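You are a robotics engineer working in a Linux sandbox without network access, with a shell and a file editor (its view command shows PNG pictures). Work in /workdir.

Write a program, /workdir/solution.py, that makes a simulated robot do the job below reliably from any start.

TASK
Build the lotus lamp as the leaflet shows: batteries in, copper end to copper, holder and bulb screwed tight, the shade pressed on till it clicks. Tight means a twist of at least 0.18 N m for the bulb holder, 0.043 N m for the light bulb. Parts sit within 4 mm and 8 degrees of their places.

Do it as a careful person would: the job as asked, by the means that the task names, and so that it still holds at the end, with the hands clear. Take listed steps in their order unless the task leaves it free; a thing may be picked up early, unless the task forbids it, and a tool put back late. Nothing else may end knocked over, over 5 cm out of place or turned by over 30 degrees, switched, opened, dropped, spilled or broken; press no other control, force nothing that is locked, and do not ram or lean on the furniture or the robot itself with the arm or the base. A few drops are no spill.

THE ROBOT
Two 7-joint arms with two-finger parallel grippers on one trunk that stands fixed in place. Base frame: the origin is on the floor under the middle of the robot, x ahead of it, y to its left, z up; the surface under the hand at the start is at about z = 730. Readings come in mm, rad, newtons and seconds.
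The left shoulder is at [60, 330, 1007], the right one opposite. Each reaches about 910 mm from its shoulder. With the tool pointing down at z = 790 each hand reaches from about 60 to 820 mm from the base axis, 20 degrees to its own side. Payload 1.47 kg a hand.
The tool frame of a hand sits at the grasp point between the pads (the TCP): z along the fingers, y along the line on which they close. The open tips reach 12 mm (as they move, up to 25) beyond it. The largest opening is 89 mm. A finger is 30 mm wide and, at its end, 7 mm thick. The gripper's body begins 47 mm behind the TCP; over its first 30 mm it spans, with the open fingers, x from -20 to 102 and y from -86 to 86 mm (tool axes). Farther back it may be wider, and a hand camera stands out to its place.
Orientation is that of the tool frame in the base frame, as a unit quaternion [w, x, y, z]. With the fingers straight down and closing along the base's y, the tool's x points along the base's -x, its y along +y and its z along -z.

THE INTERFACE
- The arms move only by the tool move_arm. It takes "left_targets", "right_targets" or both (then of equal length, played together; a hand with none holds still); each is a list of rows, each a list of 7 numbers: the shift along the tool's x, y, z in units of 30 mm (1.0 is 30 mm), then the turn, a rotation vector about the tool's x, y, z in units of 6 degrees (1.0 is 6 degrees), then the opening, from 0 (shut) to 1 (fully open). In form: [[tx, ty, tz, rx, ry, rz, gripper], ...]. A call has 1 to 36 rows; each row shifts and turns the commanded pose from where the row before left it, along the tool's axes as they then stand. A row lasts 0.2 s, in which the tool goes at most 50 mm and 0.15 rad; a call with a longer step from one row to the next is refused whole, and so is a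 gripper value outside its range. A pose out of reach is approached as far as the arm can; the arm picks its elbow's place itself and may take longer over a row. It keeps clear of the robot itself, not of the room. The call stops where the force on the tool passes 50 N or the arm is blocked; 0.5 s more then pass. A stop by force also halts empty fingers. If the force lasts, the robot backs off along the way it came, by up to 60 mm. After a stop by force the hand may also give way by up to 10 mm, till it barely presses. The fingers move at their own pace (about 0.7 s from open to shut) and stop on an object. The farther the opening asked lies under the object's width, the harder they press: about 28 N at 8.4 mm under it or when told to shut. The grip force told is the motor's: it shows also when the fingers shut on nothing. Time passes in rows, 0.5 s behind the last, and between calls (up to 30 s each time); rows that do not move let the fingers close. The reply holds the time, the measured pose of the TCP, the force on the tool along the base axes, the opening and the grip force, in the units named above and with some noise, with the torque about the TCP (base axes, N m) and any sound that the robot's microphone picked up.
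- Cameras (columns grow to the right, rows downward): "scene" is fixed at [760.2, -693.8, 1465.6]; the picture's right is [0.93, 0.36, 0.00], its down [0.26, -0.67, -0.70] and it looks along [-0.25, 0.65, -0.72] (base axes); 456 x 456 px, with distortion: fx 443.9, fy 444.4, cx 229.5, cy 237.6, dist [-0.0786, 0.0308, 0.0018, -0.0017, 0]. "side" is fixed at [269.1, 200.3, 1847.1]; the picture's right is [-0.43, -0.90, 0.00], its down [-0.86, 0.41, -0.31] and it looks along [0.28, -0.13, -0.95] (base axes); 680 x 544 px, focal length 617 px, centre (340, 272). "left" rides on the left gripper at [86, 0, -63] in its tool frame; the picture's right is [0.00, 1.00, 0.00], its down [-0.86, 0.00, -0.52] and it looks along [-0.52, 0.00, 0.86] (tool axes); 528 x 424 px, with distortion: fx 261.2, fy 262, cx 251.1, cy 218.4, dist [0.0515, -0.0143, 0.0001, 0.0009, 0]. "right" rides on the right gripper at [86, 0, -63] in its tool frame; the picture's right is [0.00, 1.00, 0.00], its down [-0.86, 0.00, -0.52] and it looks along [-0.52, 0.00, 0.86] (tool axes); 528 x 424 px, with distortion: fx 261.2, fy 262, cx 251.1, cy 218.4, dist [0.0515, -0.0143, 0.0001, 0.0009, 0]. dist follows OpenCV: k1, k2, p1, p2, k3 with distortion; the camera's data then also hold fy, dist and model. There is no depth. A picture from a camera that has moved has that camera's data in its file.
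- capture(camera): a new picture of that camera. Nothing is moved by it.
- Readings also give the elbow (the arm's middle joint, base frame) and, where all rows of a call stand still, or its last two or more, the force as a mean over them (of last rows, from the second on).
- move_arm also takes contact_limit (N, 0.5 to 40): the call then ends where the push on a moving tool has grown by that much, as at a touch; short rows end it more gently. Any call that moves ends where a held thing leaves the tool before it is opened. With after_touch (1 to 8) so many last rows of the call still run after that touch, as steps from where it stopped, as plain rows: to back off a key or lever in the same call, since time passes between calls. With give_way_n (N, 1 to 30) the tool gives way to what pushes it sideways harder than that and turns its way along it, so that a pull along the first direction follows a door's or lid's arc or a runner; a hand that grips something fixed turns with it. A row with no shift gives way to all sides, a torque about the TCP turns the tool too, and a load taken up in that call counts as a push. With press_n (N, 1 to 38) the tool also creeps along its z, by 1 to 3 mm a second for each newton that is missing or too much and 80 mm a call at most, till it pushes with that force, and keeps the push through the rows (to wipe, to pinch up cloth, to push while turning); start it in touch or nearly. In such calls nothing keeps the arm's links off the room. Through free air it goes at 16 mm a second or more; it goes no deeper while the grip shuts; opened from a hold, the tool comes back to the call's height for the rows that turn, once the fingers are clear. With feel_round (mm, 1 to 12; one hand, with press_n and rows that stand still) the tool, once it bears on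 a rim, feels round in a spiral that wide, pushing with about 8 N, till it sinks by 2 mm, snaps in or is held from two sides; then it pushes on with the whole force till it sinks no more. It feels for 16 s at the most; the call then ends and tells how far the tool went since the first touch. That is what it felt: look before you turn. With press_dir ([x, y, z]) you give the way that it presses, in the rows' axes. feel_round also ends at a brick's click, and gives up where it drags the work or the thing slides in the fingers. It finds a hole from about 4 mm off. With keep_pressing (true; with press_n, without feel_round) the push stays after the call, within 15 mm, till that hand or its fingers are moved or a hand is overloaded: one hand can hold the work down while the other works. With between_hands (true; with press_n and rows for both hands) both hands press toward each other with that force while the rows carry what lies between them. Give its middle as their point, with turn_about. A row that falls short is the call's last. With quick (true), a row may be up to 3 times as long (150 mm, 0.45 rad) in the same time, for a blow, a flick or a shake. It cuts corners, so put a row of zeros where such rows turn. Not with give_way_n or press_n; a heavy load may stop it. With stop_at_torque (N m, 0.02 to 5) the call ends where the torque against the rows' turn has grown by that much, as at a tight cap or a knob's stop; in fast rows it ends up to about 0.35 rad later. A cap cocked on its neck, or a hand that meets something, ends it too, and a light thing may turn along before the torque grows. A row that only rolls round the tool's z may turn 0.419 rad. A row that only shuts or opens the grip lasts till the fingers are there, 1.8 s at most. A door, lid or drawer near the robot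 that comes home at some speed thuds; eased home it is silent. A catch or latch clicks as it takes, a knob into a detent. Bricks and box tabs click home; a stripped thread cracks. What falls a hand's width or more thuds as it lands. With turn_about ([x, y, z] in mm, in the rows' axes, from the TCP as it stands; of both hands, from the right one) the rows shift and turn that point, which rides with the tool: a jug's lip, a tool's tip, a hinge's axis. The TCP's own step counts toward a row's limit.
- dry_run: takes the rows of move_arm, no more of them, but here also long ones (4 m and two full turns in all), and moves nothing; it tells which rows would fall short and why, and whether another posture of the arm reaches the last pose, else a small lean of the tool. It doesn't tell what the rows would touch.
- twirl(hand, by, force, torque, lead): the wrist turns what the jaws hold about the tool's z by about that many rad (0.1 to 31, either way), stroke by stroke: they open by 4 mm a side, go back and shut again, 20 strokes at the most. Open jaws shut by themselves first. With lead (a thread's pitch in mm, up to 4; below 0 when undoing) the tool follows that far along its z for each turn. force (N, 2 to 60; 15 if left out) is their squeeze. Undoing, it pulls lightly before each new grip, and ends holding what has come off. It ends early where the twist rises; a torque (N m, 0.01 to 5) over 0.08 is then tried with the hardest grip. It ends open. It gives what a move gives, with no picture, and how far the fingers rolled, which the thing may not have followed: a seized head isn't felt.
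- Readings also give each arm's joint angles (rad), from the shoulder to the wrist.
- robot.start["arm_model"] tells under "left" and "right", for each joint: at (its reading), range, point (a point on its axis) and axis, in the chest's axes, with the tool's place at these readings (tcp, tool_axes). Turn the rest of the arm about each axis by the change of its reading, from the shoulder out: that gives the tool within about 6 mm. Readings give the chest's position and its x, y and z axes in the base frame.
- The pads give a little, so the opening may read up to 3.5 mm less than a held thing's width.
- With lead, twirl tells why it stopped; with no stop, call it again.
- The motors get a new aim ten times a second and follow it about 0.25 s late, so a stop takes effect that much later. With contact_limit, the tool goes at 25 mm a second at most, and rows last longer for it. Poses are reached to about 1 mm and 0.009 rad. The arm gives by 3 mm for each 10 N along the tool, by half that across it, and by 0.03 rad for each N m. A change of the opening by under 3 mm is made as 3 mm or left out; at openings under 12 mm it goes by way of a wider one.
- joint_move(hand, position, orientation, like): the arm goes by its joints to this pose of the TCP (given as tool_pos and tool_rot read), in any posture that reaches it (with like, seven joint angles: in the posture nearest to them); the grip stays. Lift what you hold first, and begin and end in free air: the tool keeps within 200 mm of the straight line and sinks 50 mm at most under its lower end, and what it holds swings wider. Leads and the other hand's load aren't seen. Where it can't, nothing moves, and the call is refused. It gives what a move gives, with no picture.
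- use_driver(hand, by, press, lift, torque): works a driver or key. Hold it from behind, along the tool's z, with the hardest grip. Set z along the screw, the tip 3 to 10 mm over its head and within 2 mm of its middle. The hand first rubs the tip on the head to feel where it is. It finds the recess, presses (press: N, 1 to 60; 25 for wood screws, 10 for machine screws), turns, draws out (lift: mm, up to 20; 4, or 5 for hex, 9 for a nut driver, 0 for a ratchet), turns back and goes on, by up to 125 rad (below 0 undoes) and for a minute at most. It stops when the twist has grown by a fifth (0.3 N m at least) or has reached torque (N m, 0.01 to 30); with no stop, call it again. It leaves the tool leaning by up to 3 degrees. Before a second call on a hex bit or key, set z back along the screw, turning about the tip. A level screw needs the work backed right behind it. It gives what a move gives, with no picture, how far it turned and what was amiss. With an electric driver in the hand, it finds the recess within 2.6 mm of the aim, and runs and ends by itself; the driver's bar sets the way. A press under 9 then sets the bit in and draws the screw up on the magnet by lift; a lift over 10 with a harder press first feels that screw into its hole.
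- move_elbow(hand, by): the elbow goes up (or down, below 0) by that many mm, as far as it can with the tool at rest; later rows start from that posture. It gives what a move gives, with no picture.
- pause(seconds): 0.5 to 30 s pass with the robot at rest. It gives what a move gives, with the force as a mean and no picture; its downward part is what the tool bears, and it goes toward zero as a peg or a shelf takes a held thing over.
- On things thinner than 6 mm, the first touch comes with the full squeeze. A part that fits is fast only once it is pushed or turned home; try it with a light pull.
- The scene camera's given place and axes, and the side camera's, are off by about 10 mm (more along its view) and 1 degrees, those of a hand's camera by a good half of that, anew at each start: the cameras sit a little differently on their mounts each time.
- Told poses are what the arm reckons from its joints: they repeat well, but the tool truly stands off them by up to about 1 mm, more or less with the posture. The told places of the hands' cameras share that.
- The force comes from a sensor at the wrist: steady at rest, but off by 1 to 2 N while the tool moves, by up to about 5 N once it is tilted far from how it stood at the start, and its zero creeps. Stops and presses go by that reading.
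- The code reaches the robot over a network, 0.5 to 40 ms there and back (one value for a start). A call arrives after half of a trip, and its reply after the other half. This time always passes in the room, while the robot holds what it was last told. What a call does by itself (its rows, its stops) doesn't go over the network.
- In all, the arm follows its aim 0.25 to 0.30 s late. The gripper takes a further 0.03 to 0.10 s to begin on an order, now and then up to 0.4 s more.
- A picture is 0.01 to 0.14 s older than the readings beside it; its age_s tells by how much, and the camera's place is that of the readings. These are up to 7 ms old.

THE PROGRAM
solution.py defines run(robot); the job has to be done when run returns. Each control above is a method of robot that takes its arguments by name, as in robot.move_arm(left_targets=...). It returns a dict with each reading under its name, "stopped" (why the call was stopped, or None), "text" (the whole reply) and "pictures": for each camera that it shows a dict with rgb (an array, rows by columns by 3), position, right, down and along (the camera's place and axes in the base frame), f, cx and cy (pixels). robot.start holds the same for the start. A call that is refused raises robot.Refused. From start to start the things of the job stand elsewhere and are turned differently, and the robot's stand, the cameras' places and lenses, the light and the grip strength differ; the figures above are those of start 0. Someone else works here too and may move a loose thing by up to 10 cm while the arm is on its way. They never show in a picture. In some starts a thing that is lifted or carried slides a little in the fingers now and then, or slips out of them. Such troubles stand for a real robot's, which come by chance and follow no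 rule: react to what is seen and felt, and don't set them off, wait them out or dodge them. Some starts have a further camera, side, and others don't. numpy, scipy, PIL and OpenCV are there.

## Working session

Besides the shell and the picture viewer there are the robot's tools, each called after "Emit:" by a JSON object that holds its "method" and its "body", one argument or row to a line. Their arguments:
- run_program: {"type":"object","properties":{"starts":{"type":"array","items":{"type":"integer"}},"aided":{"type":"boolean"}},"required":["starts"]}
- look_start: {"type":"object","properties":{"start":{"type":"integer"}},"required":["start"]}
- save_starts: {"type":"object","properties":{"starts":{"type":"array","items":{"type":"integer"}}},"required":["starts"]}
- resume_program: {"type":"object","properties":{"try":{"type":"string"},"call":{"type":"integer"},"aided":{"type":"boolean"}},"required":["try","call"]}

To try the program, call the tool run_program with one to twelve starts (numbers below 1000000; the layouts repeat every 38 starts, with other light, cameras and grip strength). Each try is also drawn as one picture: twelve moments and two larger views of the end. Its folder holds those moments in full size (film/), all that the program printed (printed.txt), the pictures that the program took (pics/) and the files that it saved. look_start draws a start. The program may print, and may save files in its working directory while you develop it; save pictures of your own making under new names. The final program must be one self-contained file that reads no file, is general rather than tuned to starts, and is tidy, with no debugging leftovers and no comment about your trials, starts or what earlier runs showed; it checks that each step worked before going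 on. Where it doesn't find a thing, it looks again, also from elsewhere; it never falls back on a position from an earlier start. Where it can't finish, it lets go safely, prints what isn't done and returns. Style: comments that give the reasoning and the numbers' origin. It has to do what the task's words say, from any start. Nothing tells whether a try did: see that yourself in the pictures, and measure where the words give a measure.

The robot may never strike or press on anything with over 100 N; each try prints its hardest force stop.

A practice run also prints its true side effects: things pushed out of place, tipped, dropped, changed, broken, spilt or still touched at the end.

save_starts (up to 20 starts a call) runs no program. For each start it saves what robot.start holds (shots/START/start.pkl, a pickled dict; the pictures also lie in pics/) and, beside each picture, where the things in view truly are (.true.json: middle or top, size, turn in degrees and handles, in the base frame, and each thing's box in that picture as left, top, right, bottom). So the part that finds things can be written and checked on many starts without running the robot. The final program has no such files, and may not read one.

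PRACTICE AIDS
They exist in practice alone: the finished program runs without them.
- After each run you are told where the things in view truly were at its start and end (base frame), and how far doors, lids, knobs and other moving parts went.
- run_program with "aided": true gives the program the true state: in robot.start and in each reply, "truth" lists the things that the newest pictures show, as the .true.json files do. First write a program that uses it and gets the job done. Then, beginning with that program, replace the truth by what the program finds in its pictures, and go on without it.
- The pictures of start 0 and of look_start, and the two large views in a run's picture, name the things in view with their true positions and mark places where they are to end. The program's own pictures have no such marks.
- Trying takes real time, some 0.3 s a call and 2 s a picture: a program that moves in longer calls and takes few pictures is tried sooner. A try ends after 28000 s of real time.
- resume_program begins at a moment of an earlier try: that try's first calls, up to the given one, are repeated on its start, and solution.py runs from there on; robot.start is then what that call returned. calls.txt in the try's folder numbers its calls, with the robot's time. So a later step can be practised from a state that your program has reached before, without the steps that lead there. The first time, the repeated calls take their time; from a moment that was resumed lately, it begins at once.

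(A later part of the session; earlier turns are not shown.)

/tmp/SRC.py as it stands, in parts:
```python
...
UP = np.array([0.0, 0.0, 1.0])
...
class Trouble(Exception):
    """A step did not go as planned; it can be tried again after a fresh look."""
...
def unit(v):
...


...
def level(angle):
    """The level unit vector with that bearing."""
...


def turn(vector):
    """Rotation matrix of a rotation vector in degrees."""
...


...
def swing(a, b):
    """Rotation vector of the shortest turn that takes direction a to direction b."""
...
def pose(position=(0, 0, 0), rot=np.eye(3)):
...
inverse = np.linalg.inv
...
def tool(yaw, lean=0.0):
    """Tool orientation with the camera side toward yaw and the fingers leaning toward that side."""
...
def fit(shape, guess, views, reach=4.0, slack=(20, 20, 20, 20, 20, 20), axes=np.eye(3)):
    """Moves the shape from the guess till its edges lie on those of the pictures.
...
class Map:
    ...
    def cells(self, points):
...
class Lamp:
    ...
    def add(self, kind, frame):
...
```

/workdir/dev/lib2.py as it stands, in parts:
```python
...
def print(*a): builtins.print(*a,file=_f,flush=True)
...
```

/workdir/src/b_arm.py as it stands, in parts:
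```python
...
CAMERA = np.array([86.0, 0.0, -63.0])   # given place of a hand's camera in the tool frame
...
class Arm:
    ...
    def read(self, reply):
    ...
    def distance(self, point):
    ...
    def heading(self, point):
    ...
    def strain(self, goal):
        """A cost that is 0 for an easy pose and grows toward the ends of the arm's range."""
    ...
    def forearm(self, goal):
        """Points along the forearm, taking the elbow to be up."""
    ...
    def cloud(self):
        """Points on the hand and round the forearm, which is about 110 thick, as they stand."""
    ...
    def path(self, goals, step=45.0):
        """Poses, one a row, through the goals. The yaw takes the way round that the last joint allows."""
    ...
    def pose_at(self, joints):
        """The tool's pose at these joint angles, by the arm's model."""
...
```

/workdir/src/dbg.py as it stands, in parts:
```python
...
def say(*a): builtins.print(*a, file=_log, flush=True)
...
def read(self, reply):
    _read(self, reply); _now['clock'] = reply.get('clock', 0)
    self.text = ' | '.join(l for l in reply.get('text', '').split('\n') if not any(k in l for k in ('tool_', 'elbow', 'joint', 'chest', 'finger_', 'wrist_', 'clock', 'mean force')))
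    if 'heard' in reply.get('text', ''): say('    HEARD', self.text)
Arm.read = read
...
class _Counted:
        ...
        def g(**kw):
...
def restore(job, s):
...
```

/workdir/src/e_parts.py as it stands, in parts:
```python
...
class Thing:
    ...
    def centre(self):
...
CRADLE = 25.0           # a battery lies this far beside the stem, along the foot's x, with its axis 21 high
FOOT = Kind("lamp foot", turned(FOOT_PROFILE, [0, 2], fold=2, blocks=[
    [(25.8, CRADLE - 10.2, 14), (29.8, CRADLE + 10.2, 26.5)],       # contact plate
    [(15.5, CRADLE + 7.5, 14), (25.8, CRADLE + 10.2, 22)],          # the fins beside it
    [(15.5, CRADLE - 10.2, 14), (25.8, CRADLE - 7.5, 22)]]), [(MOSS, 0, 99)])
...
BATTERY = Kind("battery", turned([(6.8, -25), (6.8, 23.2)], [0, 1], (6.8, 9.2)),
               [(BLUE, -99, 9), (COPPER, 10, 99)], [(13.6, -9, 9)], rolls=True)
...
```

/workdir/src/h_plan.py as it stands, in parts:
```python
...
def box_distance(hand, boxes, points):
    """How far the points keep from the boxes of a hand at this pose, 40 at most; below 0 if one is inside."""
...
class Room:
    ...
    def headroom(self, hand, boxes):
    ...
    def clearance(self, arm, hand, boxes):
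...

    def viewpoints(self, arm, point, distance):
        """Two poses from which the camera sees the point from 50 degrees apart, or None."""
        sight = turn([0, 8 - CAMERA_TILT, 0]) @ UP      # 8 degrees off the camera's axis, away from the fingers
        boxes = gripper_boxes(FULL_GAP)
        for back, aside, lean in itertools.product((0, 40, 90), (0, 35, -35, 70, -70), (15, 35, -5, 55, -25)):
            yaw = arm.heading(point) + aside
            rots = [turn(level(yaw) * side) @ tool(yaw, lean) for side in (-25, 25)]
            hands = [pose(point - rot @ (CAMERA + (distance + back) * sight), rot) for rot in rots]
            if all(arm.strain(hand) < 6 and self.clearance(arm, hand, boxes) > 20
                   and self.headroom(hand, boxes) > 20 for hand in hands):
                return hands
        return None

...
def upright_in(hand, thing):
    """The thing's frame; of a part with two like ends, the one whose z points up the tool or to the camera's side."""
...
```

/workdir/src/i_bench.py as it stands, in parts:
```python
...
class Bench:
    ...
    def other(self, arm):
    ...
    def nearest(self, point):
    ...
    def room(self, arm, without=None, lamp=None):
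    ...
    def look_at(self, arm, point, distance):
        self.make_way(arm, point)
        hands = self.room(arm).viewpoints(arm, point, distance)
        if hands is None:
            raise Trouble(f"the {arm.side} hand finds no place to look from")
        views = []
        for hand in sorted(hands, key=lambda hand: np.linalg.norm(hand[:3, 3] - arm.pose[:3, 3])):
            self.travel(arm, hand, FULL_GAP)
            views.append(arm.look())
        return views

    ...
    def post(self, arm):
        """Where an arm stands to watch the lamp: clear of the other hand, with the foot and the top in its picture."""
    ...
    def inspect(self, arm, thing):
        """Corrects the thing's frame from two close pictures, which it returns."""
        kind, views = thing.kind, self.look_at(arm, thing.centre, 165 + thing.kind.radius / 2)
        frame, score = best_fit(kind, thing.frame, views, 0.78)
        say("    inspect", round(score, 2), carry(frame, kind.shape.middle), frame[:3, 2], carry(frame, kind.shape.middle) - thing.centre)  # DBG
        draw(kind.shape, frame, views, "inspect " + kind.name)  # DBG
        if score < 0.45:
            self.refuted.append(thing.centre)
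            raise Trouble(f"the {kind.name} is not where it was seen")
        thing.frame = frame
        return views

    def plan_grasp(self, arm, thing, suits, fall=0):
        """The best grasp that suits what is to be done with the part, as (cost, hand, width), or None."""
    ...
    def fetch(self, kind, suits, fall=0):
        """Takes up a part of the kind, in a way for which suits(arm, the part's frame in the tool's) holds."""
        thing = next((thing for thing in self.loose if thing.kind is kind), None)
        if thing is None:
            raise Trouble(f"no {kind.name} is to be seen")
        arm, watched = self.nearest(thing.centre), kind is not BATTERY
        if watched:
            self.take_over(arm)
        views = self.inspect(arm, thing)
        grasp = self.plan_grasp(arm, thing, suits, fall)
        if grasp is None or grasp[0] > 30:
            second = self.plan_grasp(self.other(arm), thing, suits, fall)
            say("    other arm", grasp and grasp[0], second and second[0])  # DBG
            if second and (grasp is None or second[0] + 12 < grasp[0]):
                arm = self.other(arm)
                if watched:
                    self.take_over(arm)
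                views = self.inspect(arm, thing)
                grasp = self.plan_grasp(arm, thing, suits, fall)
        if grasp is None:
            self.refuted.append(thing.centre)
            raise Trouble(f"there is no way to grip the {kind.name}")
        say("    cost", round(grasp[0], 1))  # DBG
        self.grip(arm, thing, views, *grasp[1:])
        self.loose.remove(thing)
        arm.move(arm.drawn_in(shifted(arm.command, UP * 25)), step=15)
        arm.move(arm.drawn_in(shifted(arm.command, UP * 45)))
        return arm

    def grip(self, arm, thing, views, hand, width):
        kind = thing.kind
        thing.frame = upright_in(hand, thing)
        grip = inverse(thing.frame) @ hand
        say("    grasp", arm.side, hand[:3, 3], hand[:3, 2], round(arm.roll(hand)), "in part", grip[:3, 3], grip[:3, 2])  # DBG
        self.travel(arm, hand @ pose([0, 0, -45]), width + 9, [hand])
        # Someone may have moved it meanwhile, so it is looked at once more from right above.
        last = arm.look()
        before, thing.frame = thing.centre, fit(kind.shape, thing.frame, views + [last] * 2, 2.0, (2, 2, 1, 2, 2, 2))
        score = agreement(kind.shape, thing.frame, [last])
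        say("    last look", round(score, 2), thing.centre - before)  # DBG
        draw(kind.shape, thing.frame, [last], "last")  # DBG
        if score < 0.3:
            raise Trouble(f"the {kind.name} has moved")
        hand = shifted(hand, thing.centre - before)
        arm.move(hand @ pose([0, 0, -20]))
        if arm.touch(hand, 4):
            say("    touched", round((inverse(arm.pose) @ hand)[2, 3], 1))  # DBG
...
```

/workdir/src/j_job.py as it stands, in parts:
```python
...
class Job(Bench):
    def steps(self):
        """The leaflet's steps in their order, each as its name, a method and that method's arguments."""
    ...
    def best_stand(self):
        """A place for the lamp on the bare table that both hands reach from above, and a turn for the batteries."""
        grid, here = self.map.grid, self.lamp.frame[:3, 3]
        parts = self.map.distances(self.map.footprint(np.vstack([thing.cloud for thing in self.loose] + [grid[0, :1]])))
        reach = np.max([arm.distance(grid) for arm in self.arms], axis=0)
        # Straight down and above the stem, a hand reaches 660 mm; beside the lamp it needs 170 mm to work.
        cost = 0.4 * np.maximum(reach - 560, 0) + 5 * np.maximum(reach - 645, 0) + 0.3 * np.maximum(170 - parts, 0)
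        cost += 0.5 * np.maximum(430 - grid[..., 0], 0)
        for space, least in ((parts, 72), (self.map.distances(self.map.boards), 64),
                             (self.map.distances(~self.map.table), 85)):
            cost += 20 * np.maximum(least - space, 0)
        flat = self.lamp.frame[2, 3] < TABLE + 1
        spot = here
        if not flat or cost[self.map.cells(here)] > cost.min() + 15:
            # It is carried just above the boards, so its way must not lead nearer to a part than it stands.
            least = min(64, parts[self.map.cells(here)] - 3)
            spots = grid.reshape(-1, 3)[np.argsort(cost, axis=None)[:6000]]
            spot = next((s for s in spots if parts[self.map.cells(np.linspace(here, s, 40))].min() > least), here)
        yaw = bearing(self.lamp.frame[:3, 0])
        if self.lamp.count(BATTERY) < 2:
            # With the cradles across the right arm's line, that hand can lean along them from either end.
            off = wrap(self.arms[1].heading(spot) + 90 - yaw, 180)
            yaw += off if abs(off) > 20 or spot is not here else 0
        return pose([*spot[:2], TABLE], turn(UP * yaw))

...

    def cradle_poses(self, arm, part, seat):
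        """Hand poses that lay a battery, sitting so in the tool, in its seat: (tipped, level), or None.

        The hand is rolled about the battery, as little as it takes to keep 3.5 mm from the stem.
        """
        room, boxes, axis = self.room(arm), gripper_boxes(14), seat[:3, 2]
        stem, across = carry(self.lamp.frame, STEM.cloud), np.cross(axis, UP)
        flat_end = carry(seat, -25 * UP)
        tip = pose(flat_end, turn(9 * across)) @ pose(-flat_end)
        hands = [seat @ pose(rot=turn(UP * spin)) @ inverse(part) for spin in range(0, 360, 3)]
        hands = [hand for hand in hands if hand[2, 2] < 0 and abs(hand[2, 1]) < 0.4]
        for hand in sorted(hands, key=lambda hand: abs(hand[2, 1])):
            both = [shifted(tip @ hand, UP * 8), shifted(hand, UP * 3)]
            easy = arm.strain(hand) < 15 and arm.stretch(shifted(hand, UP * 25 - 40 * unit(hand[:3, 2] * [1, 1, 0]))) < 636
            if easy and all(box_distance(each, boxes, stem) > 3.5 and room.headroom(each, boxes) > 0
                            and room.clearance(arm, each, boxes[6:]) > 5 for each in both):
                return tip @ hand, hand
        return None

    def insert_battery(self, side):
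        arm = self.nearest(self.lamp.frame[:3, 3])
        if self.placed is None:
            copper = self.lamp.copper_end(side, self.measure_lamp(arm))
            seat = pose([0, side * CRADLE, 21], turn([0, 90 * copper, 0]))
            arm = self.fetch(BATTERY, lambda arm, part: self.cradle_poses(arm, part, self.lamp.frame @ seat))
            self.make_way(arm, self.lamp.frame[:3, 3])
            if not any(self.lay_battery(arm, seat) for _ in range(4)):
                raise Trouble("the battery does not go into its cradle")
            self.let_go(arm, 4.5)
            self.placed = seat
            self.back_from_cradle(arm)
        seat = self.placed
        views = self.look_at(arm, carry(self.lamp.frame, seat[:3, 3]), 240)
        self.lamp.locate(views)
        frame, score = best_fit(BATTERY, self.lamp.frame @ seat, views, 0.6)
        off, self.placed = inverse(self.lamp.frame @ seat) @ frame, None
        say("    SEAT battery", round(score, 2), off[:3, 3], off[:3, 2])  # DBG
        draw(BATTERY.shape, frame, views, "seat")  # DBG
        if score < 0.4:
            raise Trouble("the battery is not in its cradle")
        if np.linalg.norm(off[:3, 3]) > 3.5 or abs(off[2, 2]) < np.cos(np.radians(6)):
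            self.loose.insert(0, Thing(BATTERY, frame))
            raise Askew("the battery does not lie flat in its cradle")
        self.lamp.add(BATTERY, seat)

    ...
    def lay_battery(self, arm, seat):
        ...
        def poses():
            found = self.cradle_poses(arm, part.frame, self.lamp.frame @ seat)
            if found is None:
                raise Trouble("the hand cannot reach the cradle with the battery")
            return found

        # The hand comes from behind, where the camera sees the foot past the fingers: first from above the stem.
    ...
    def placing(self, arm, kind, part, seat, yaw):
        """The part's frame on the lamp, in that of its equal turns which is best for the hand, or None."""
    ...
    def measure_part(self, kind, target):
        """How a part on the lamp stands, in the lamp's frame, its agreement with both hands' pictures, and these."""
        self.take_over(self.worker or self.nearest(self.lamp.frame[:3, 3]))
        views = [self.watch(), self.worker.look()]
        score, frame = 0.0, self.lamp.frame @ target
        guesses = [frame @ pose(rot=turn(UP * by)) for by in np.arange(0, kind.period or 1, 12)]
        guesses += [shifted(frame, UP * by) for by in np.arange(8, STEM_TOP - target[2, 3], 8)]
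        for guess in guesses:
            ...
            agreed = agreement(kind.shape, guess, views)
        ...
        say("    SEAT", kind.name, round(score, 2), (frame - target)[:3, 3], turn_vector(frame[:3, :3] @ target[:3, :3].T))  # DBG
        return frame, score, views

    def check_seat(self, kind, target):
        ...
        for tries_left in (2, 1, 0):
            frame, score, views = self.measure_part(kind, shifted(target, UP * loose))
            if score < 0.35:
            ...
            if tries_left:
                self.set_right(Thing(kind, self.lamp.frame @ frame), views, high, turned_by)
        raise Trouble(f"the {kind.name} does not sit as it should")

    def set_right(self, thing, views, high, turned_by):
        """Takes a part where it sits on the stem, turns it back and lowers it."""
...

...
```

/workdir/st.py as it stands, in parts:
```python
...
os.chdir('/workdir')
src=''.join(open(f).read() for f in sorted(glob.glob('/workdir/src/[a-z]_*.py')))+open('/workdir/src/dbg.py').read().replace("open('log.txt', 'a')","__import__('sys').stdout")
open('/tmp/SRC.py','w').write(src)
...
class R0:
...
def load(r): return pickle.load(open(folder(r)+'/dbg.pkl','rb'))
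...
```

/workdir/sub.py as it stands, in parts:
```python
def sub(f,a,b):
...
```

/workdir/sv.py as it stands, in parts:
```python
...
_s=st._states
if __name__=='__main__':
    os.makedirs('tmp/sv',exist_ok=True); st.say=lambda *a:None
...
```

```bash
cd /workdir && cat > /tmp/e2.py <<'EOF'
from sub import sub
B,H,I,J,E='src/b_arm.py','src/h_plan.py','src/i_bench.py','src/j_job.py','src/e_parts.py'
sub(H,'''    def viewpoints(self, arm, point, distance):
        """Two poses from which the camera sees the point from 50 degrees apart, or None."""''','''    def viewpoints(self, arm, point, distance, screen):
        """Two poses from which the camera sees the point, past the screen's points, about 50 degrees apart; or None."""''')
sub(H,'''        for back, aside, lean in itertools.product((0, 40, 90), (0, 35, -35, 70, -70), (15, 35, -5, 55, -25)):
            yaw = arm.heading(point) + aside
            rots = [turn(level(yaw) * side) @ tool(yaw, lean) for side in (-25, 25)]
            hands = [pose(point - rot @ (CAMERA + (distance + back) * sight), rot) for rot in rots]
            if all(arm.strain(hand) < 6 and self.clearance(arm, hand, boxes) > 20
                   and self.headroom(hand, boxes) > 20 for hand in hands):
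                return hands
''','''        for back, sides, aside, lean in itertools.product((0, 40, 90), ((-25, 25), (-42, 2), (-2, 42)),
                                                          (0, 35, -35, 70, -70, 105, -105), (15, 35, -5, 55, -25)):
            yaw = arm.heading(point) + aside
            rots = [turn(level(yaw) * side) @ tool(yaw, lean) for side in sides]
            hands = [pose(point - rot @ (CAMERA + (distance + back) * sight), rot) for rot in rots]
            if all(arm.strain(hand) < 6 and self.clearance(arm, hand, boxes) > 20 and self.headroom(hand, boxes) > 20
                   and (np.linalg.norm(np.cross(screen - point, hand[:3, :3] @ sight), axis=1) > 22).all()
                   for hand in hands):
                return hands
''')
sub(I,'''        hands = self.room(arm).viewpoints(arm, point, distance)
''','''        # The lamp must not hide the point, unless it is a point of the lamp.
        beside = np.linalg.norm(point[:2] - self.lamp.frame[:2, 3]) > FOOT.radius
        screen = self.lamp.cloud[beside & (self.lamp.body[:, 2] > 45)]
        hands = self.room(arm).viewpoints(arm, point, distance, screen)
''')
sub(I,'''        before, thing.frame = thing.centre, fit(kind.shape, thing.frame, views + [last] * 2, 2.0, (2, 2, 1, 2, 2, 2))
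''','''        # That picture also shares the arm's error at the grasp. It tells little along its line of sight.
        before, axes = thing.centre, turn(swing(UP, unit(last.eye - thing.centre)))
        thing.frame = fit(kind.shape, thing.frame, [last], 3.0, (2, 2, 0.3, 0.7, 0.7, 0.7), axes)
''')
sub(I,'''    def grip(self, arm, thing, views, hand, width):''','''    def grip(self, arm, thing, hand, width):''')
sub(I,'''        self.grip(arm, thing, views, *grasp[1:])''','''        self.grip(arm, thing, *grasp[1:])''')
sub(I,'''        views = self.inspect(arm, thing)
        grasp = self.plan_grasp(arm, thing, suits, fall)
        if grasp is None or''','''        self.inspect(arm, thing)
        grasp = self.plan_grasp(arm, thing, suits, fall)
        if grasp is None or''')
sub(I,'''                views = self.inspect(arm, thing)
''','''                self.inspect(arm, thing)
''')
sub(I,'''from two close pictures, which it returns."""''','''from two close pictures."""''')
sub(I,'''        thing.frame = frame
        return views
''','''        thing.frame = frame
''')
sub(J,'''self.grip(arm, thing, views, *grasp[1:])''','''self.grip(arm, thing, *grasp[1:])''')
sub(J,'''def set_right(self, thing, views, high, turned_by):''','''def set_right(self, thing, high, turned_by):''')
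sub(J,'''self.lamp.frame @ frame), views, high, turned_by)''','''self.lamp.frame @ frame), high, turned_by)''')
sub(J,'''frame, score, views = self.measure_part''','''frame, score = self.measure_part''')
sub(J,'''        return frame, score, views
''','''        return frame, score
''')
sub(J,'''in the lamp's frame, its agreement with both hands' pictures, and these."""''','''in the lamp's frame, and its agreement with both hands' pictures."""''')
# cradle margins
sub(J,'''    def cradle_poses(self, arm, part, seat):''','''    def cradle_poses(self, arm, part, seat, margin):''')
sub(J,'''as little as it takes to keep 3.5 mm from the stem.''','''as little as it takes to keep the margin from the stem.''')
sub(J,'''box_distance(each, boxes, stem) > 3.5 and room.headroom(each, boxes) > 0
                            and room.clearance(arm, each, boxes[6:]) > 5 for each in both):''','''box_distance(each, boxes, stem) > margin and room.headroom(each, boxes) > 0
                            and room.clearance(arm, each, boxes[6:]) > margin + 1 for each in both):''')
sub(J,'''self.cradle_poses(arm, part, self.lamp.frame @ seat))''','''self.cradle_poses(arm, part, self.lamp.frame @ seat, 4.5))''')
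sub(J,'''            found = self.cradle_poses(arm, part.frame, self.lamp.frame @ seat)
            if found is None:
                raise Trouble("the hand cannot reach the cradle with the battery")
            return found
''','''            for margin in (4, 3, 2):
                found = self.cradle_poses(arm, part.frame, self.lamp.frame @ seat, margin)
                if found:
                    return found
            raise Trouble("the hand cannot reach the cradle with the battery")
''')
sub(J,'''+ 0.3 * np.maximum(170 - parts, 0)''','''+ W1 * np.maximum(170 - parts, 0)''')
sub(J,'''            spot = next((s for s in spots if parts[self.map.cells(np.linspace(here, s, 40))].min() > least), here)
''','''            spot = next((s for s in spots if parts[self.map.cells(np.linspace(here, s, 40))].min() > least), here)
            spot = spot if not flat or np.linalg.norm((spot - here)[:2]) > 12 else here
''')
sub('src/dbg.py',"    if 'heard' in reply.get('text', ''): say('    HEARD', self.text)","    if 'heard' in reply.get('text', '') or (self.stopped and not any(k in self.stopped for k in ('as much as was asked','it sank','torque asked'))): say('    HEARD', self.text, self.force, self.pose[:3, 3])")
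EOF
python - <<'EOF'
import sys; sys.path.insert(0,'/workdir'); exec(open('/tmp/e2.py').read())
EOF
cat > pl.py <<'EOF'
"""offline plan of a whole job on saved surveys"""
from st import *
import st
st.say=lambda *a:None
st.W1=float(os.environ.get('W1',.3))
def rest(a): a.pose=a.pose_at(np.array([-15-7*a.sign,-26,0,122,0,84,0])); a.command=a.pose; a.elbow=a.forearm(a.pose)[-1]
def put(a,p): a.pose=a.command=p; a.elbow=a.forearm(p)[-1]
def plan(f,stand_only=False):
    j=Job(R0); restore(j,pickle.load(open(f,'rb'))); g=j.best_stand(); j.lamp.frame=g
    d=sorted((round(np.linalg.norm((t.centre-g[:3,3])[:2])),t.kind.name[:10]) for t in j.loose)[:2]
    out=[f[-6:-4],str(g[:2,3].round()),'reach %.0f'%max(a.distance(g[:3,3]) for a in j.arms),str(d)]
    if stand_only: return print(*out)
    for name,step,*args in j.steps():
        if 'ing the' in name: continue
        if 'battery' in name:
            kind=BATTERY; fall=0; side=args[0]; seat=pose([0,side*CRADLE,21],turn([0,-90*side*(1 if int(f[-6:-4])%2 else -1),0])); suits=lambda arm,part:j.cradle_poses(arm,part,j.lamp.frame@seat,4.5)
        else:
            kind,h,yaw=args; fall=max(0,170-h)/(2 if kind.period else 4); suits=lambda arm,part:j.placing(arm,kind,part,h,yaw) is not None; seat=pose(UP*h,turn(UP*(90+yaw)))
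        th=next(t for t in j.loose if t.kind is kind); arm=j.nearest(th.centre); o=j.other(arm)
        rest(o) if kind is BATTERY or (th.centre[1]-g[1,3])*o.sign>20 else put(o,j.post(o))
        screen=j.lamp.cloud[j.lamp.body[:,2]>45]
        v=j.room(arm).viewpoints(arm,th.centre,165+kind.radius/2,screen)
        gr=j.plan_grasp(arm,th,suits,fall)
        lean='' if gr is None else '%.0f'%np.degrees(np.arctan2((inverse(gr[1])@upright_in(gr[1],th))[0,2],-(inverse(gr[1])@upright_in(gr[1],th))[2,2]))
        if v is None or gr is None or gr[0]>45: out.append(f"| {name[4:]}:{'NOVIEW ' if v is None else ''}{'NOGRASP' if gr is None else '%.0f/'%gr[0]+lean}")
        j.loose.remove(th); j.lamp.add(kind,seat)
    print(*out,flush=True)
if __name__=='__main__':
    for f in sorted(glob.glob('tmp/sv/*.pkl'))[int(sys.argv[1])::int(sys.argv[2])]: plan(f,len(sys.argv)>3)
EOF
for w in .3 .8; do W1=$w python pl.py 0 1 s; echo; done
```

```text
00 [436.  74.] reach 552 [(187, 'bulb holde'), (192, 'stem sleev')]
01 [484. 126.] reach 623 [(126, 'battery'), (139, 'stamen cro')]
02 [434. 104.] reach 573 [(98, 'stem sleev'), (111, 'battery')]
04 [442. 150.] reach 614 [(130, 'light bulb'), (199, 'battery')]
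05 [532.  80.] reach 625 [(158, 'battery'), (162, 'stem sleev')]
08 [436.  86.] reach 561 [(87, 'stem sleev'), (105, 'battery')]
09 [427.  52.] reach 529 [(122, 'stamen cro'), (131, 'stem sleev')]
13 [484.  98.] reach 602 [(175, 'battery'), (190, 'stamen cro')]
23 [500. 132.] reach 638 [(96, 'light bulb'), (103, 'battery')]
25 [430.  90.] reach 560 [(158, 'battery'), (174, 'stamen cro')]
26 [494.  10.] reach 551 [(124, 'stem sleev'), (126, 'spacer')]
27 [532.  28.] reach 592 [(95, 'stem sleev'), (101, 'stem sleev')]
28 [430.  92.] reach 561 [(139, 'stem sleev'), (148, 'battery')]
33 [486. 106.] reach 610 [(116, 'light bulb'), (139, 'spacer')]
37 [494. -22.] reach 559 [(139, 'spacer'), (139, 'stem sleev')]

00 [432.  76.] reach 551 [(191, 'bulb holde'), (191, 'spacer')]
01 [484. 128.] reach 624 [(128, 'battery'), (137, 'stamen cro')]
02 [434. 160.] reach 616 [(145, 'stem sleev'), (160, 'stamen cro')]
04 [442. 150.] reach 614 [(130, 'light bulb'), (199, 'battery')]
05 [532.  96.] reach 636 [(172, 'stem sleev'), (174, 'battery')]
08 [436. 194.] reach 645 [(185, 'stem sleev'), (193, 'spacer')]
09 [427.  52.] reach 529 [(122, 'stamen cro'), (131, 'stem sleev')]
13 [484.  98.] reach 602 [(175, 'battery'), (190, 'stamen cro')]
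23 [510. 132.] reach 645 [(103, 'battery'), (103, 'light bulb')]
25 [430.  90.] reach 560 [(158, 'battery'), (174, 'stamen cro')]
26 [492.  10.] reach 550 [(124, 'stem sleev'), (127, 'spacer')]
27 [532. 108.] reach 644 [(156, 'stem sleev'), (174, 'stem sleev')]
28 [430. 128.] reach 589 [(174, 'stem sleev'), (184, 'battery')]
33 [486. 106.] reach 610 [(116, 'light bulb'), (139, 'spacer')]
37 [496. -22.] reach 560 [(139, 'spacer'), (140, 'stem sleev')]
```

```bash
cd /workdir && ls && wc -l src/*.py && grep -n "W1" -r src pl.py && cat build.sh
```

```text
__pycache__
ba.py
build.sh
cal1.py
cal2.py
cal3.py
crops.py
dev
fit0.py
geo.py
lay.py
leaf.py
leaf2.py
learn.py
lg.sh
mont.py
off.py
ortho.py
pics
pl.py
res.py
runs
shots
solution.py
src
st.py
start0
sub.py
sv.py
t1.py
t10.py
t11.py
t12.py
t13.py
t14.py
t15.py
t2.py
t20.py
t21.py
t22.py
t23.py
t24.py
t25.py
t26.py
t27.py
t28.py
t29.py
t3.py
t30.py
t31.py
t32.py
t4.py
t5.py
t6.py
t7.py
t8.py
t9.py
tab.py
tmp
tru.py
v.png
v1.png
v2.png
zoomg.py
    83 src/a_base.py
   224 src/b_arm.py
    63 src/c_view.py
   237 src/d_fit.py
    82 src/dbg.py
    93 src/e_parts.py
   191 src/f_map.py
   109 src/g_lamp.py
   133 src/h_plan.py
   307 src/i_bench.py
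   419 src/j_job.py
  1941 total
src/j_job.py:25:        cost = 0.4 * np.maximum(reach - 560, 0) + 5 * np.maximum(reach - 645, 0) + W1 * np.maximum(170 - parts, 0)
pl.py:5:st.W1=float(os.environ.get('W1',.3))
#!/bin/bash
# build.sh [final] [extra files]
cd /workdir
if [ "$1" = final ]; then cat src/[a-z]_*.py | grep -v '# DBG$' | python -c "
import sys,re; print(re.sub(r'\n{4,}','\n\n\n',sys.stdin.read()).rstrip())" > solution.py
else cat src/[a-z]_*.py "$@" src/dbg.py > solution.py; fi
python -m py_compile solution.py && wc -l solution.py
```

```bash
cd /workdir && cat src/j_job.py
```

```text
# ---------------------------------------------------------------- the steps of the job

class Job(Bench):
    def steps(self):
        """The leaflet's steps in their order, each as its name, a method and that method's arguments."""
        steps = [("the first battery", self.insert_battery, 1), ("the second battery", self.insert_battery, -1)]
        for kind, seat, yaw in STACK:
            steps.append((f"the {kind.name} at {seat} mm", self.put_on, kind, seat, yaw))
            # The torques asked lie 40 % over those that count as tight; the pitches were measured.
            if kind is HOLDER:
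                steps.append(("tightening the bulb holder", self.tighten, kind, seat, 1.25, 0.25))
            if kind is BULB:
                steps.append(("tightening the light bulb", self.tighten, kind, seat, 2.8, 0.06))
        return steps + [("pressing the shade home", self.press_shade)]

    # ---- the lamp's place

    def best_stand(self):
        """A place for the lamp on the bare table that both hands reach from above, and a turn for the batteries."""
        grid, here = self.map.grid, self.lamp.frame[:3, 3]
        parts = self.map.distances(self.map.footprint(np.vstack([thing.cloud for thing in self.loose] + [grid[0, :1]])))
        reach = np.max([arm.distance(grid) for arm in self.arms], axis=0)
        # Straight down and above the stem, a hand reaches 660 mm; beside the lamp it needs 170 mm to work.
        cost = 0.4 * np.maximum(reach - 560, 0) + 5 * np.maximum(reach - 645, 0) + W1 * np.maximum(170 - parts, 0)
        cost += 0.5 * np.maximum(430 - grid[..., 0], 0)
        for space, least in ((parts, 72), (self.map.distances(self.map.boards), 64),
                             (self.map.distances(~self.map.table), 85)):
            cost += 20 * np.maximum(least - space, 0)
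        flat = self.lamp.frame[2, 3] < TABLE + 1
        spot = here
        if not flat or cost[self.map.cells(here)] > cost.min() + 15:
            # It is carried just above the boards, so its way must not lead nearer to a part than it stands.
            least = min(64, parts[self.map.cells(here)] - 3)
            spots = grid.reshape(-1, 3)[np.argsort(cost, axis=None)[:6000]]
            spot = next((s for s in spots if parts[self.map.cells(np.linspace(here, s, 40))].min() > least), here)
            spot = spot if not flat or np.linalg.norm((spot - here)[:2]) > 12 else here
        yaw = bearing(self.lamp.frame[:3, 0])
        if self.lamp.count(BATTERY) < 2:
            # With the cradles across the right arm's line, that hand can lean along them from either end.
            off = wrap(self.arms[1].heading(spot) + 90 - yaw, 180)
            yaw += off if abs(off) > 20 or spot is not here else 0
        return pose([*spot[:2], TABLE], turn(UP * yaw))

    def stand_lamp(self):
        """Moves the lamp to its best place, if it is not there, by its stem or else by the bulb holder."""
        goal = self.best_stand()
        say("  stand", self.lamp.frame[:3, 3], round(bearing(self.lamp.frame[:3, 0])), "->", goal[:3, 3], round(bearing(goal[:3, 0])))  # DBG
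        if np.allclose(goal, self.lamp.frame, atol=0.05, rtol=0):
            return
        arm = self.nearest(self.lamp.frame[:3, 3])
        self.measure_lamp(arm)
        goal = self.best_stand()
        handle = next((part for part in self.lamp.parts if part.kind is HOLDER), self.lamp.parts[1])
        rest = np.vstack([part.cloud for part in self.lamp.parts if part is not handle])
        room = self.room(arm, lamp=carry(self.lamp.frame, rest))
        for _, hand, width in room.grasps(arm, Thing(handle.kind, self.lamp.frame @ handle.frame)):
            end = goal @ inverse(self.lamp.frame) @ hand
            if abs(hand[:3, 1] @ self.lamp.frame[:3, 2]) < 0.02 and arm.strain(end) < 5:
                break
        else:
            raise Trouble("there is no way to grip the lamp")
        say("    grasp", arm.side, hand[:3, 3], hand[:3, 2], round(arm.roll(hand)), round(arm.roll(end)))  # DBG
        self.travel(arm, arm.drawn_in(shifted(hand, UP * 45)), width + 20, [hand, end])
        if self.lamp.locate([arm.look()], 5) > 5:
            raise Trouble("the lamp has been moved")
        if arm.touch(hand, 4):
            raise Trouble("the fingers met something above the lamp")
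        arm.fingers(0)
        say("    gap", arm.gap)  # DBG
        if abs(arm.gap - width) > 4:
            raise Trouble("the fingers did not close on the lamp")
        try:
            # The arm sags 4 mm under the lamp's 12 N, which leaves 4 mm above the boards.
            arm.move(shifted(hand, UP * 14), step=5, free=False)
            say("    lifted", arm.force, arm.pose[:3, 3])  # DBG
            arm.move(shifted(end, UP * 14), step=8, free=False)
        finally:
            arm.touch(shifted(arm.command, UP * (end[2, 3] - arm.command[2, 3])), 16, 2)
            self.lamp.frame = arm.command @ inverse(end) @ goal
            self.lamp.frame = pose([*self.lamp.frame[:2, 3], TABLE], turn(UP * bearing(self.lamp.frame[:3, 0])))
            self.let_go(arm, 20)
            self.rise(arm)

    # ---- batteries

    def cradle_poses(self, arm, part, seat, margin):
        """Hand poses that lay a battery, sitting so in the tool, in its seat: (tipped, level), or None.

        The hand is rolled about the battery, as little as it takes to keep the margin from the stem.
        """
        room, boxes, axis = self.room(arm), gripper_boxes(14), seat[:3, 2]
        stem, across = carry(self.lamp.frame, STEM.cloud), np.cross(axis, UP)
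        flat_end = carry(seat, -25 * UP)
        tip = pose(flat_end, turn(9 * across)) @ pose(-flat_end)
        hands = [seat @ pose(rot=turn(UP * spin)) @ inverse(part) for spin in range(0, 360, 3)]
        hands = [hand for hand in hands if hand[2, 2] < 0 and abs(hand[2, 1]) < 0.4]
        for hand in sorted(hands, key=lambda hand: abs(hand[2, 1])):
            both = [shifted(tip @ hand, UP * 8), shifted(hand, UP * 3)]
            easy = arm.strain(hand) < 15 and arm.stretch(shifted(hand, UP * 25 - 40 * unit(hand[:3, 2] * [1, 1, 0]))) < 636
            if easy and all(box_distance(each, boxes, stem) > margin and room.headroom(each, boxes) > 0
                            and room.clearance(arm, each, boxes[6:]) > margin + 1 for each in both):
                return tip @ hand, hand
        return None

    def insert_battery(self, side):
        arm = self.nearest(self.lamp.frame[:3, 3])
        if self.placed is None:
            copper = self.lamp.copper_end(side, self.measure_lamp(arm))
            seat = pose([0, side * CRADLE, 21], turn([0, 90 * copper, 0]))
            arm = self.fetch(BATTERY, lambda arm, part: self.cradle_poses(arm, part, self.lamp.frame @ seat, 4.5))
            self.make_way(arm, self.lamp.frame[:3, 3])
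            if not any(self.lay_battery(arm, seat) for _ in range(4)):
                raise Trouble("the battery does not go into its cradle")
            self.let_go(arm, 4.5)
            self.placed = seat
            self.back_from_cradle(arm)
        seat = self.placed
        views = self.look_at(arm, carry(self.lamp.frame, seat[:3, 3]), 240)
        self.lamp.locate(views)
        frame, score = best_fit(BATTERY, self.lamp.frame @ seat, views, 0.6)
        off, self.placed = inverse(self.lamp.frame @ seat) @ frame, None
        say("    SEAT battery", round(score, 2), off[:3, 3], off[:3, 2])  # DBG
        draw(BATTERY.shape, frame, views, "seat")  # DBG
        if score < 0.4:
            raise Trouble("the battery is not in its cradle")
        if np.linalg.norm(off[:3, 3]) > 3.5 or abs(off[2, 2]) < np.cos(np.radians(6)):
            self.loose.insert(0, Thing(BATTERY, frame))
            raise Askew("the battery does not lie flat in its cradle")
        self.lamp.add(BATTERY, seat)

    @staticmethod
    def back_from_cradle(arm):
        """Draws the hand out past the stem; only then may it swerve toward the shoulder."""
        back = -unit(arm.command[:3, 2] * [1, 1, 0])
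        arm.move(shifted(arm.command, UP * 18), shifted(arm.command, UP * 22 + back * 28),
                 arm.drawn_in(shifted(arm.command, UP * 45 + back * 95)), step=15)

    def lay_battery(self, arm, seat):
        """The plates leave only 1.6 mm of play, so the flat end goes in first and feels its way to its plate."""
        part = self.held[1]

        def poses():
            for margin in (4, 3, 2):
                found = self.cradle_poses(arm, part.frame, self.lamp.frame @ seat, margin)
                if found:
                    return found
            raise Trouble("the hand cannot reach the cradle with the battery")

        # The hand comes from behind, where the camera sees the foot past the fingers: first from above the stem.
        for behind, above in ((95, 235), (40, 25)):
            hand = poses()[1]
            back = -unit(hand[:3, 2] * [1, 1, 0])
            if above > 100:
                self.travel(arm, arm.drawn_in(shifted(hand, back * behind + UP * above)))
            else:
                self.travel(arm, arm.drawn_in(shifted(hand, back * 100 + UP * 50)), then=[hand])
                arm.move(shifted(hand, back * behind + UP * above), step=30)
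            view = arm.look()
            self.check_grip([view])
            view.hide(self.carried().cloud)
            moved = self.lamp.locate([view])
            draw(self.lamp, self.lamp.frame, [view], "foot")  # DBG
            if moved > 15:
                return False
        tipped, hand = poses()
        plate = -(self.lamp.frame @ seat)[:3, 2]
        arm.move(shifted(tipped, UP * 20 - plate * 4), step=15)
        if arm.touch(shifted(tipped, UP * 8 - plate * 4), 5, 2):
            say("    stopped above the cradle", arm.pose[:3, 3] - tipped[:3, 3])  # DBG
        met = arm.touch(shifted(arm.command, plate * 6.5), 4, 0.8)
        along = plate * ((arm.pose - tipped)[:3, 3] @ plate - 0.7)
        say("    slid", met, (arm.pose - tipped)[:3, 3] @ plate, arm.force)  # DBG
        arm.move(shifted(hand, along + UP * 8), step=2, free=False)
        arm.touch(shifted(hand, along - UP), 6, 1.5)
        high = (arm.pose - hand)[2, 3]
        say("    lowered", round(high, 1), arm.force, "roll", round(np.degrees(np.arcsin(hand[2, 1]))))  # DBG
        if high > 4.5:
            self.back_from_cradle(arm)
        return high <= 4.5

    # ---- the parts on the stem

    @staticmethod
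    def rim(kind):
        """The height at which a part's underside meets what it goes onto: the holder's neck or the stem's top."""
        return 249 if kind in (BULB, SHADE) else STEM_TOP

    def placing(self, arm, kind, part, seat, yaw):
        """The part's frame on the lamp, in that of its equal turns which is best for the hand, or None."""
        room, boxes = self.room(arm), gripper_boxes(kind.grips[0][0] + 4)
        watcher = hand_cloud(self.post(self.other(arm)))
        options = []
        for spin in np.arange(0, 360, kind.period or 10):
            target = pose(UP * seat, turn(UP * (90 + yaw + spin)))
            hand = self.lamp.frame @ target @ inverse(part)
            high = shifted(hand, UP * (self.lamp.top + 15 - seat))
            # With the camera's side toward the watcher, the watcher sees the part between the fingers.
            cost = arm.strain(high) + abs(wrap(split(hand[:3, :3])[1] + 90 * arm.sign)) / 15
            options.append((cost + 2 * (40 - box_distance(high, boxes, watcher)), hand, target))
        for cost, hand, target in sorted(options, key=lambda option: option[0])[:6]:
            entered = shifted(hand, UP * max(0, self.rim(kind) - 7 - seat - 6 * (kind is SHADE)))
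            if cost < 60 and box_distance(entered, boxes, self.lamp.cloud) > 0.5:
                return target
        return None

    def put_on(self, kind, seat, yaw):
        if self.placed is None:
            arm, self.placed = self.bring(kind, seat, yaw)
            self.rise(arm)
        self.check_seat(kind, self.placed)

    def bring(self, kind, seat, yaw):
        """Fetches a part and lets it go on the lamp; returns the arm and the frame that the part should have."""
        # An upright hand meets the stem's top with the part at 170. What slides on from there may turn as it lands.
        fall = max(0, 170 - seat) / (2 if kind.period else 4)
        arm = self.fetch(kind, lambda arm, part: self.placing(arm, kind, part, seat, yaw) is not None, fall)
        part = self.held[1]
        for each in self.arms:
            each.heard = ""
        # How it was taken is known better than pictures tell it, so at first only a clear slide counts.
        for least in (4.5, 4.5, 0, 0, 0):
            target = self.placing(arm, kind, part.frame, seat, yaw)
            if target is None:
                raise Trouble(f"the hand cannot reach the lamp with the {kind.name}")
            # It rises to the lamp's height well beside it, in case the lamp has been moved.
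            hover = shifted(self.lamp.frame @ target @ inverse(part.frame), UP * (self.lamp.top + 15 - seat))
            self.travel(arm, arm.drawn_in(shifted(hover, 130 * level(68 * arm.sign))), then=[hover])
            self.to_post(self.other(arm))
            arm.move(hover)
            views = [self.watch(), arm.look()]
            if self.find_lamp_past(views[0]) < 15:
                self.check_grip(views, least)
                if self.thread(arm, target):
                    break
        else:
            raise Trouble(f"the {kind.name} does not go onto the lamp")
        self.let_go(arm, 4.5 if kind is CROWN else 8)
        return arm, target

    def find_lamp_past(self, view):
        """Follows the lamp in the watcher's picture, past the carried part; tells how far it has moved."""
        clear = view.clear.copy()
        if self.held:
            view.hide(self.carried().cloud)
        moved = self.lamp.locate([view], 1.5)
        draw(self.lamp, self.lamp.frame, [view], "watch")  # DBG
        view.clear = clear
        return moved

    def thread(self, arm, target):
        """Lowers the carried part onto the lamp as far as the hand can follow; true if it is on."""
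        part, seat = self.held[1], target[2, 3]
        hand, rim = self.lamp.frame @ target @ inverse(part.frame), self.rim(part.kind)

        def height():
            return self.carried().frame[2, 3] - self.lamp.frame[2, 3]

        boxes, lowest = gripper_boxes(arm.gap + (4.5 if part.kind is CROWN else 8)), rim - 7
        while lowest > seat - 1 and box_distance(shifted(hand, UP * (lowest - 2 - seat)), boxes, self.lamp.cloud) > 0:
            lowest -= 2
        arm.move(shifted(hand, UP * (np.flatnonzero(self.lamp.girth).max() + 5 - seat)), step=15)
        free, home = arm.force, seat + PROUD.get(part.kind, 0) + 2.5
        for goal in (max(lowest, rim - 12), lowest, lowest):
            if height() < goal + 1.5:
                continue
            stopped = arm.touch(shifted(arm.command, UP * (goal - height())), 7, 5)
            say("    going to", goal, stopped, round(height(), 1), arm.force - free)  # DBG
            if stopped and height() > home:
                before = arm.pose  # DBG
                arm.press(8, feel_round=3.5)
                say("    FELT", round(height(), 1), (arm.pose - before)[:3, 3], arm.stopped[25:80], arm.force - free)  # DBG
            if height() > rim - 3.5 or (stopped and height() < home):
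                break
            # Hand and lamp together give about 0.3 mm for each newton sideways; that much is taken off.
            arm.command = shifted(arm.command, 0.3 * (arm.force - free) * [1, 1, 0])
        # Only if the lamp still stands under the part has the way down been the stem's.
        self.find_lamp_past(self.watch())
        beside = np.linalg.norm((self.carried().frame - self.lamp.frame)[:2, 3])
        say("    down to", round(height(), 1), "beside", (self.carried().frame - self.lamp.frame)[:2, 3])  # DBG
        if height() < rim - 3.5 and beside < 6:
            return True
        self.rise(arm)
        return False

    def measure_part(self, kind, target):
        """How a part on the lamp stands, in the lamp's frame, and its agreement with both hands' pictures."""
        self.take_over(self.worker or self.nearest(self.lamp.frame[:3, 3]))
        views = [self.watch(), self.worker.look()]
        score, frame = 0.0, self.lamp.frame @ target
        guesses = [frame @ pose(rot=turn(UP * by)) for by in np.arange(0, kind.period or 1, 12)]
        guesses += [shifted(frame, UP * by) for by in np.arange(8, STEM_TOP - target[2, 3], 8)]
        for guess in guesses:
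            guess = fit(kind.shape, guess, views, 5.0, (1, 1, 4, 2, 2, 10))
            agreed = agreement(kind.shape, guess, views)
            if agreed > score + 0.08:
                score, frame = agreed, guess
            if score > (0.6 if kind.period else 0.45):
                break
        draw(kind.shape, frame, views, "seat")  # DBG
        frame = inverse(self.lamp.frame) @ frame
        say("    SEAT", kind.name, round(score, 2), (frame - target)[:3, 3], turn_vector(frame[:3, :3] @ target[:3, :3].T))  # DBG
        return frame, score

    def check_seat(self, kind, target):
        """Accepts the part within half of the 4 mm and 8 degrees allowed; else it is set right."""
        loose = PROUD.get(kind, 0)
        for tries_left in (2, 1, 0):
            frame, score = self.measure_part(kind, shifted(target, UP * loose))
            if score < 0.35:
                self.placed = None
                raise Trouble(f"the {kind.name} is not on the lamp")
            high = frame[2, 3] - target[2, 3] - loose
            turned_by = wrap(bearing(frame[:3, 0]) - bearing(target[:3, 0]), kind.period) if kind.period else 0
            if high < 2.5 + loose / 2 and abs(turned_by) < (4 if tries_left else 7):
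                self.placed = None
                return self.lamp.add(kind, target @ pose(rot=turn(UP * turned_by)))
            if tries_left:
                self.set_right(Thing(kind, self.lamp.frame @ frame), high, turned_by)
        raise Trouble(f"the {kind.name} does not sit as it should")

    def set_right(self, thing, high, turned_by):
        """Takes a part where it sits on the stem, turns it back and lowers it."""
        arm, axis = self.worker, pose(self.lamp.frame[:3, 3])
        change = shifted(axis, -UP * high) @ pose(rot=turn(-UP * turned_by)) @ inverse(axis)
        grasp = self.plan_grasp(arm, thing, lambda arm, part: arm.strain(change @ thing.frame @ inverse(part)) < 20)
        if grasp is None:
            self.take_over(self.other(arm))
            raise Askew(f"the {arm.side} hand cannot grip the {thing.kind.name} on the lamp")
        self.grip(arm, thing, *grasp[1:])
        end = change @ arm.command
        arm.move(shifted(end, UP * (high + 1)), step=3, free=False)
        arm.touch(end, 7)
        self.let_go(arm)
        self.rise(arm)

    def over_lamp(self, height, gap):
        """Brings the working hand, pointing down, above the lamp; returns its pose at that height of the TCP."""
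        self.take_over(self.worker or self.nearest(self.lamp.frame[:3, 3]))
        arm = self.worker
        for _ in range(3):
            hand = pose(carry(self.lamp.frame, UP * height), tool(arm.heading(self.lamp.frame[:3, 3])))
            above = shifted(hand, UP * (self.lamp.top + 45 - height))
            self.to_post(self.other(arm))
            self.travel(arm, above, gap, [hand])
            if self.find_lamp_past(self.watch()) < 2:
                return hand
        raise Trouble("the lamp does not stand still")

    def tighten(self, kind, seat, pitch, torque):
        width, low, _ = kind.grips[0]
        hand = self.over_lamp(seat + PROUD[kind] + low + fingertip(width), width + 12)
        arm = self.worker
        if arm.touch(hand, 4):
            raise Trouble(f"the fingers met the {kind.name}")
        # Three calls turn it twice as far as its thread is long.
        tight = any(arm.twirl(by=4.5 * PROUD[kind] / pitch, force=15, torque=torque, lead=pitch) for _ in range(3))
        self.rise(arm)
        frame = self.measure_part(kind, pose(UP * seat))[0]
        if not tight or frame[2, 3] > seat + 2.5:
            raise Trouble(f"the {kind.name} is not screwed home")

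    def press_shade(self):
        """Pushes on the shade's tip, which the nearly shut fingers straddle, till it clicks in."""
        def clicked():
            return any(sound in arm.heard for arm in self.arms for sound in ("snap", "click"))

        if clicked():
            return
        hand = self.over_lamp(STACK[-1][1] + SHADE.height + 12, 12)
        arm = self.worker
        arm.touch(hand, 4)
        # The stretched arm gives 0.3 to 0.6 mm for each newton, so steps of 2 mm reach 44 N, under the stop at 50.
        start, free = arm.command, arm.force[2]
        for depth in range(2, 32, 2):
            arm.run([shifted(start, -UP * depth)] * 2)
            say("    press", arm.pose[2, 3], arm.force, arm.heard)  # DBG
            if clicked() or arm.stopped or arm.force[2] - free > 42:
                break
        if arm.stopped:
            arm.lose_track()
        # The fingers open only once the push is off.
        arm.run([start] * 3)
        arm.lose_track()
        arm.fingers(50)
        self.rise(arm)
        self.measure_part(SHADE, pose(UP * STACK[-1][1]))  # DBG
        if not clicked():
            raise Trouble("the shade has not clicked")


def run(robot):
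    job = Job(robot)
    failing = (Trouble, robot.Refused, ValueError, IndexError, cv2.error)      # the last three from senseless pictures
    steps, fresh, failures = job.steps(), False, 0
    steps, fresh = resume(job, steps)  # DBG
    while steps and failures < 5:
        name, step, *arguments = steps[0]
        say("==", name, "at", clock())  # DBG
        try:
            if not fresh:
                job.clear_hands()
                job.survey()
                job.stand_lamp()
                fresh = True
            snap(job, name, len(steps))  # DBG
            step(*arguments)
            steps, failures = steps[1:], 0
        except failing as trouble:
            print(f"At {name}: {trouble}.")
            say("!! TROUBLE", trouble, where())  # DBG
            snap(job, "TROUBLE " + str(trouble))  # DBG
            if enough(): return  # DBG
            fresh, failures = isinstance(trouble, Askew), failures + 1
    try:
        job.clear_hands()
    except failing as trouble:
        print(f"At the end: {trouble}.")
    print("Not done: " + ", ".join(step[0] for step in steps) + "." if steps else "The lamp is built.")
```

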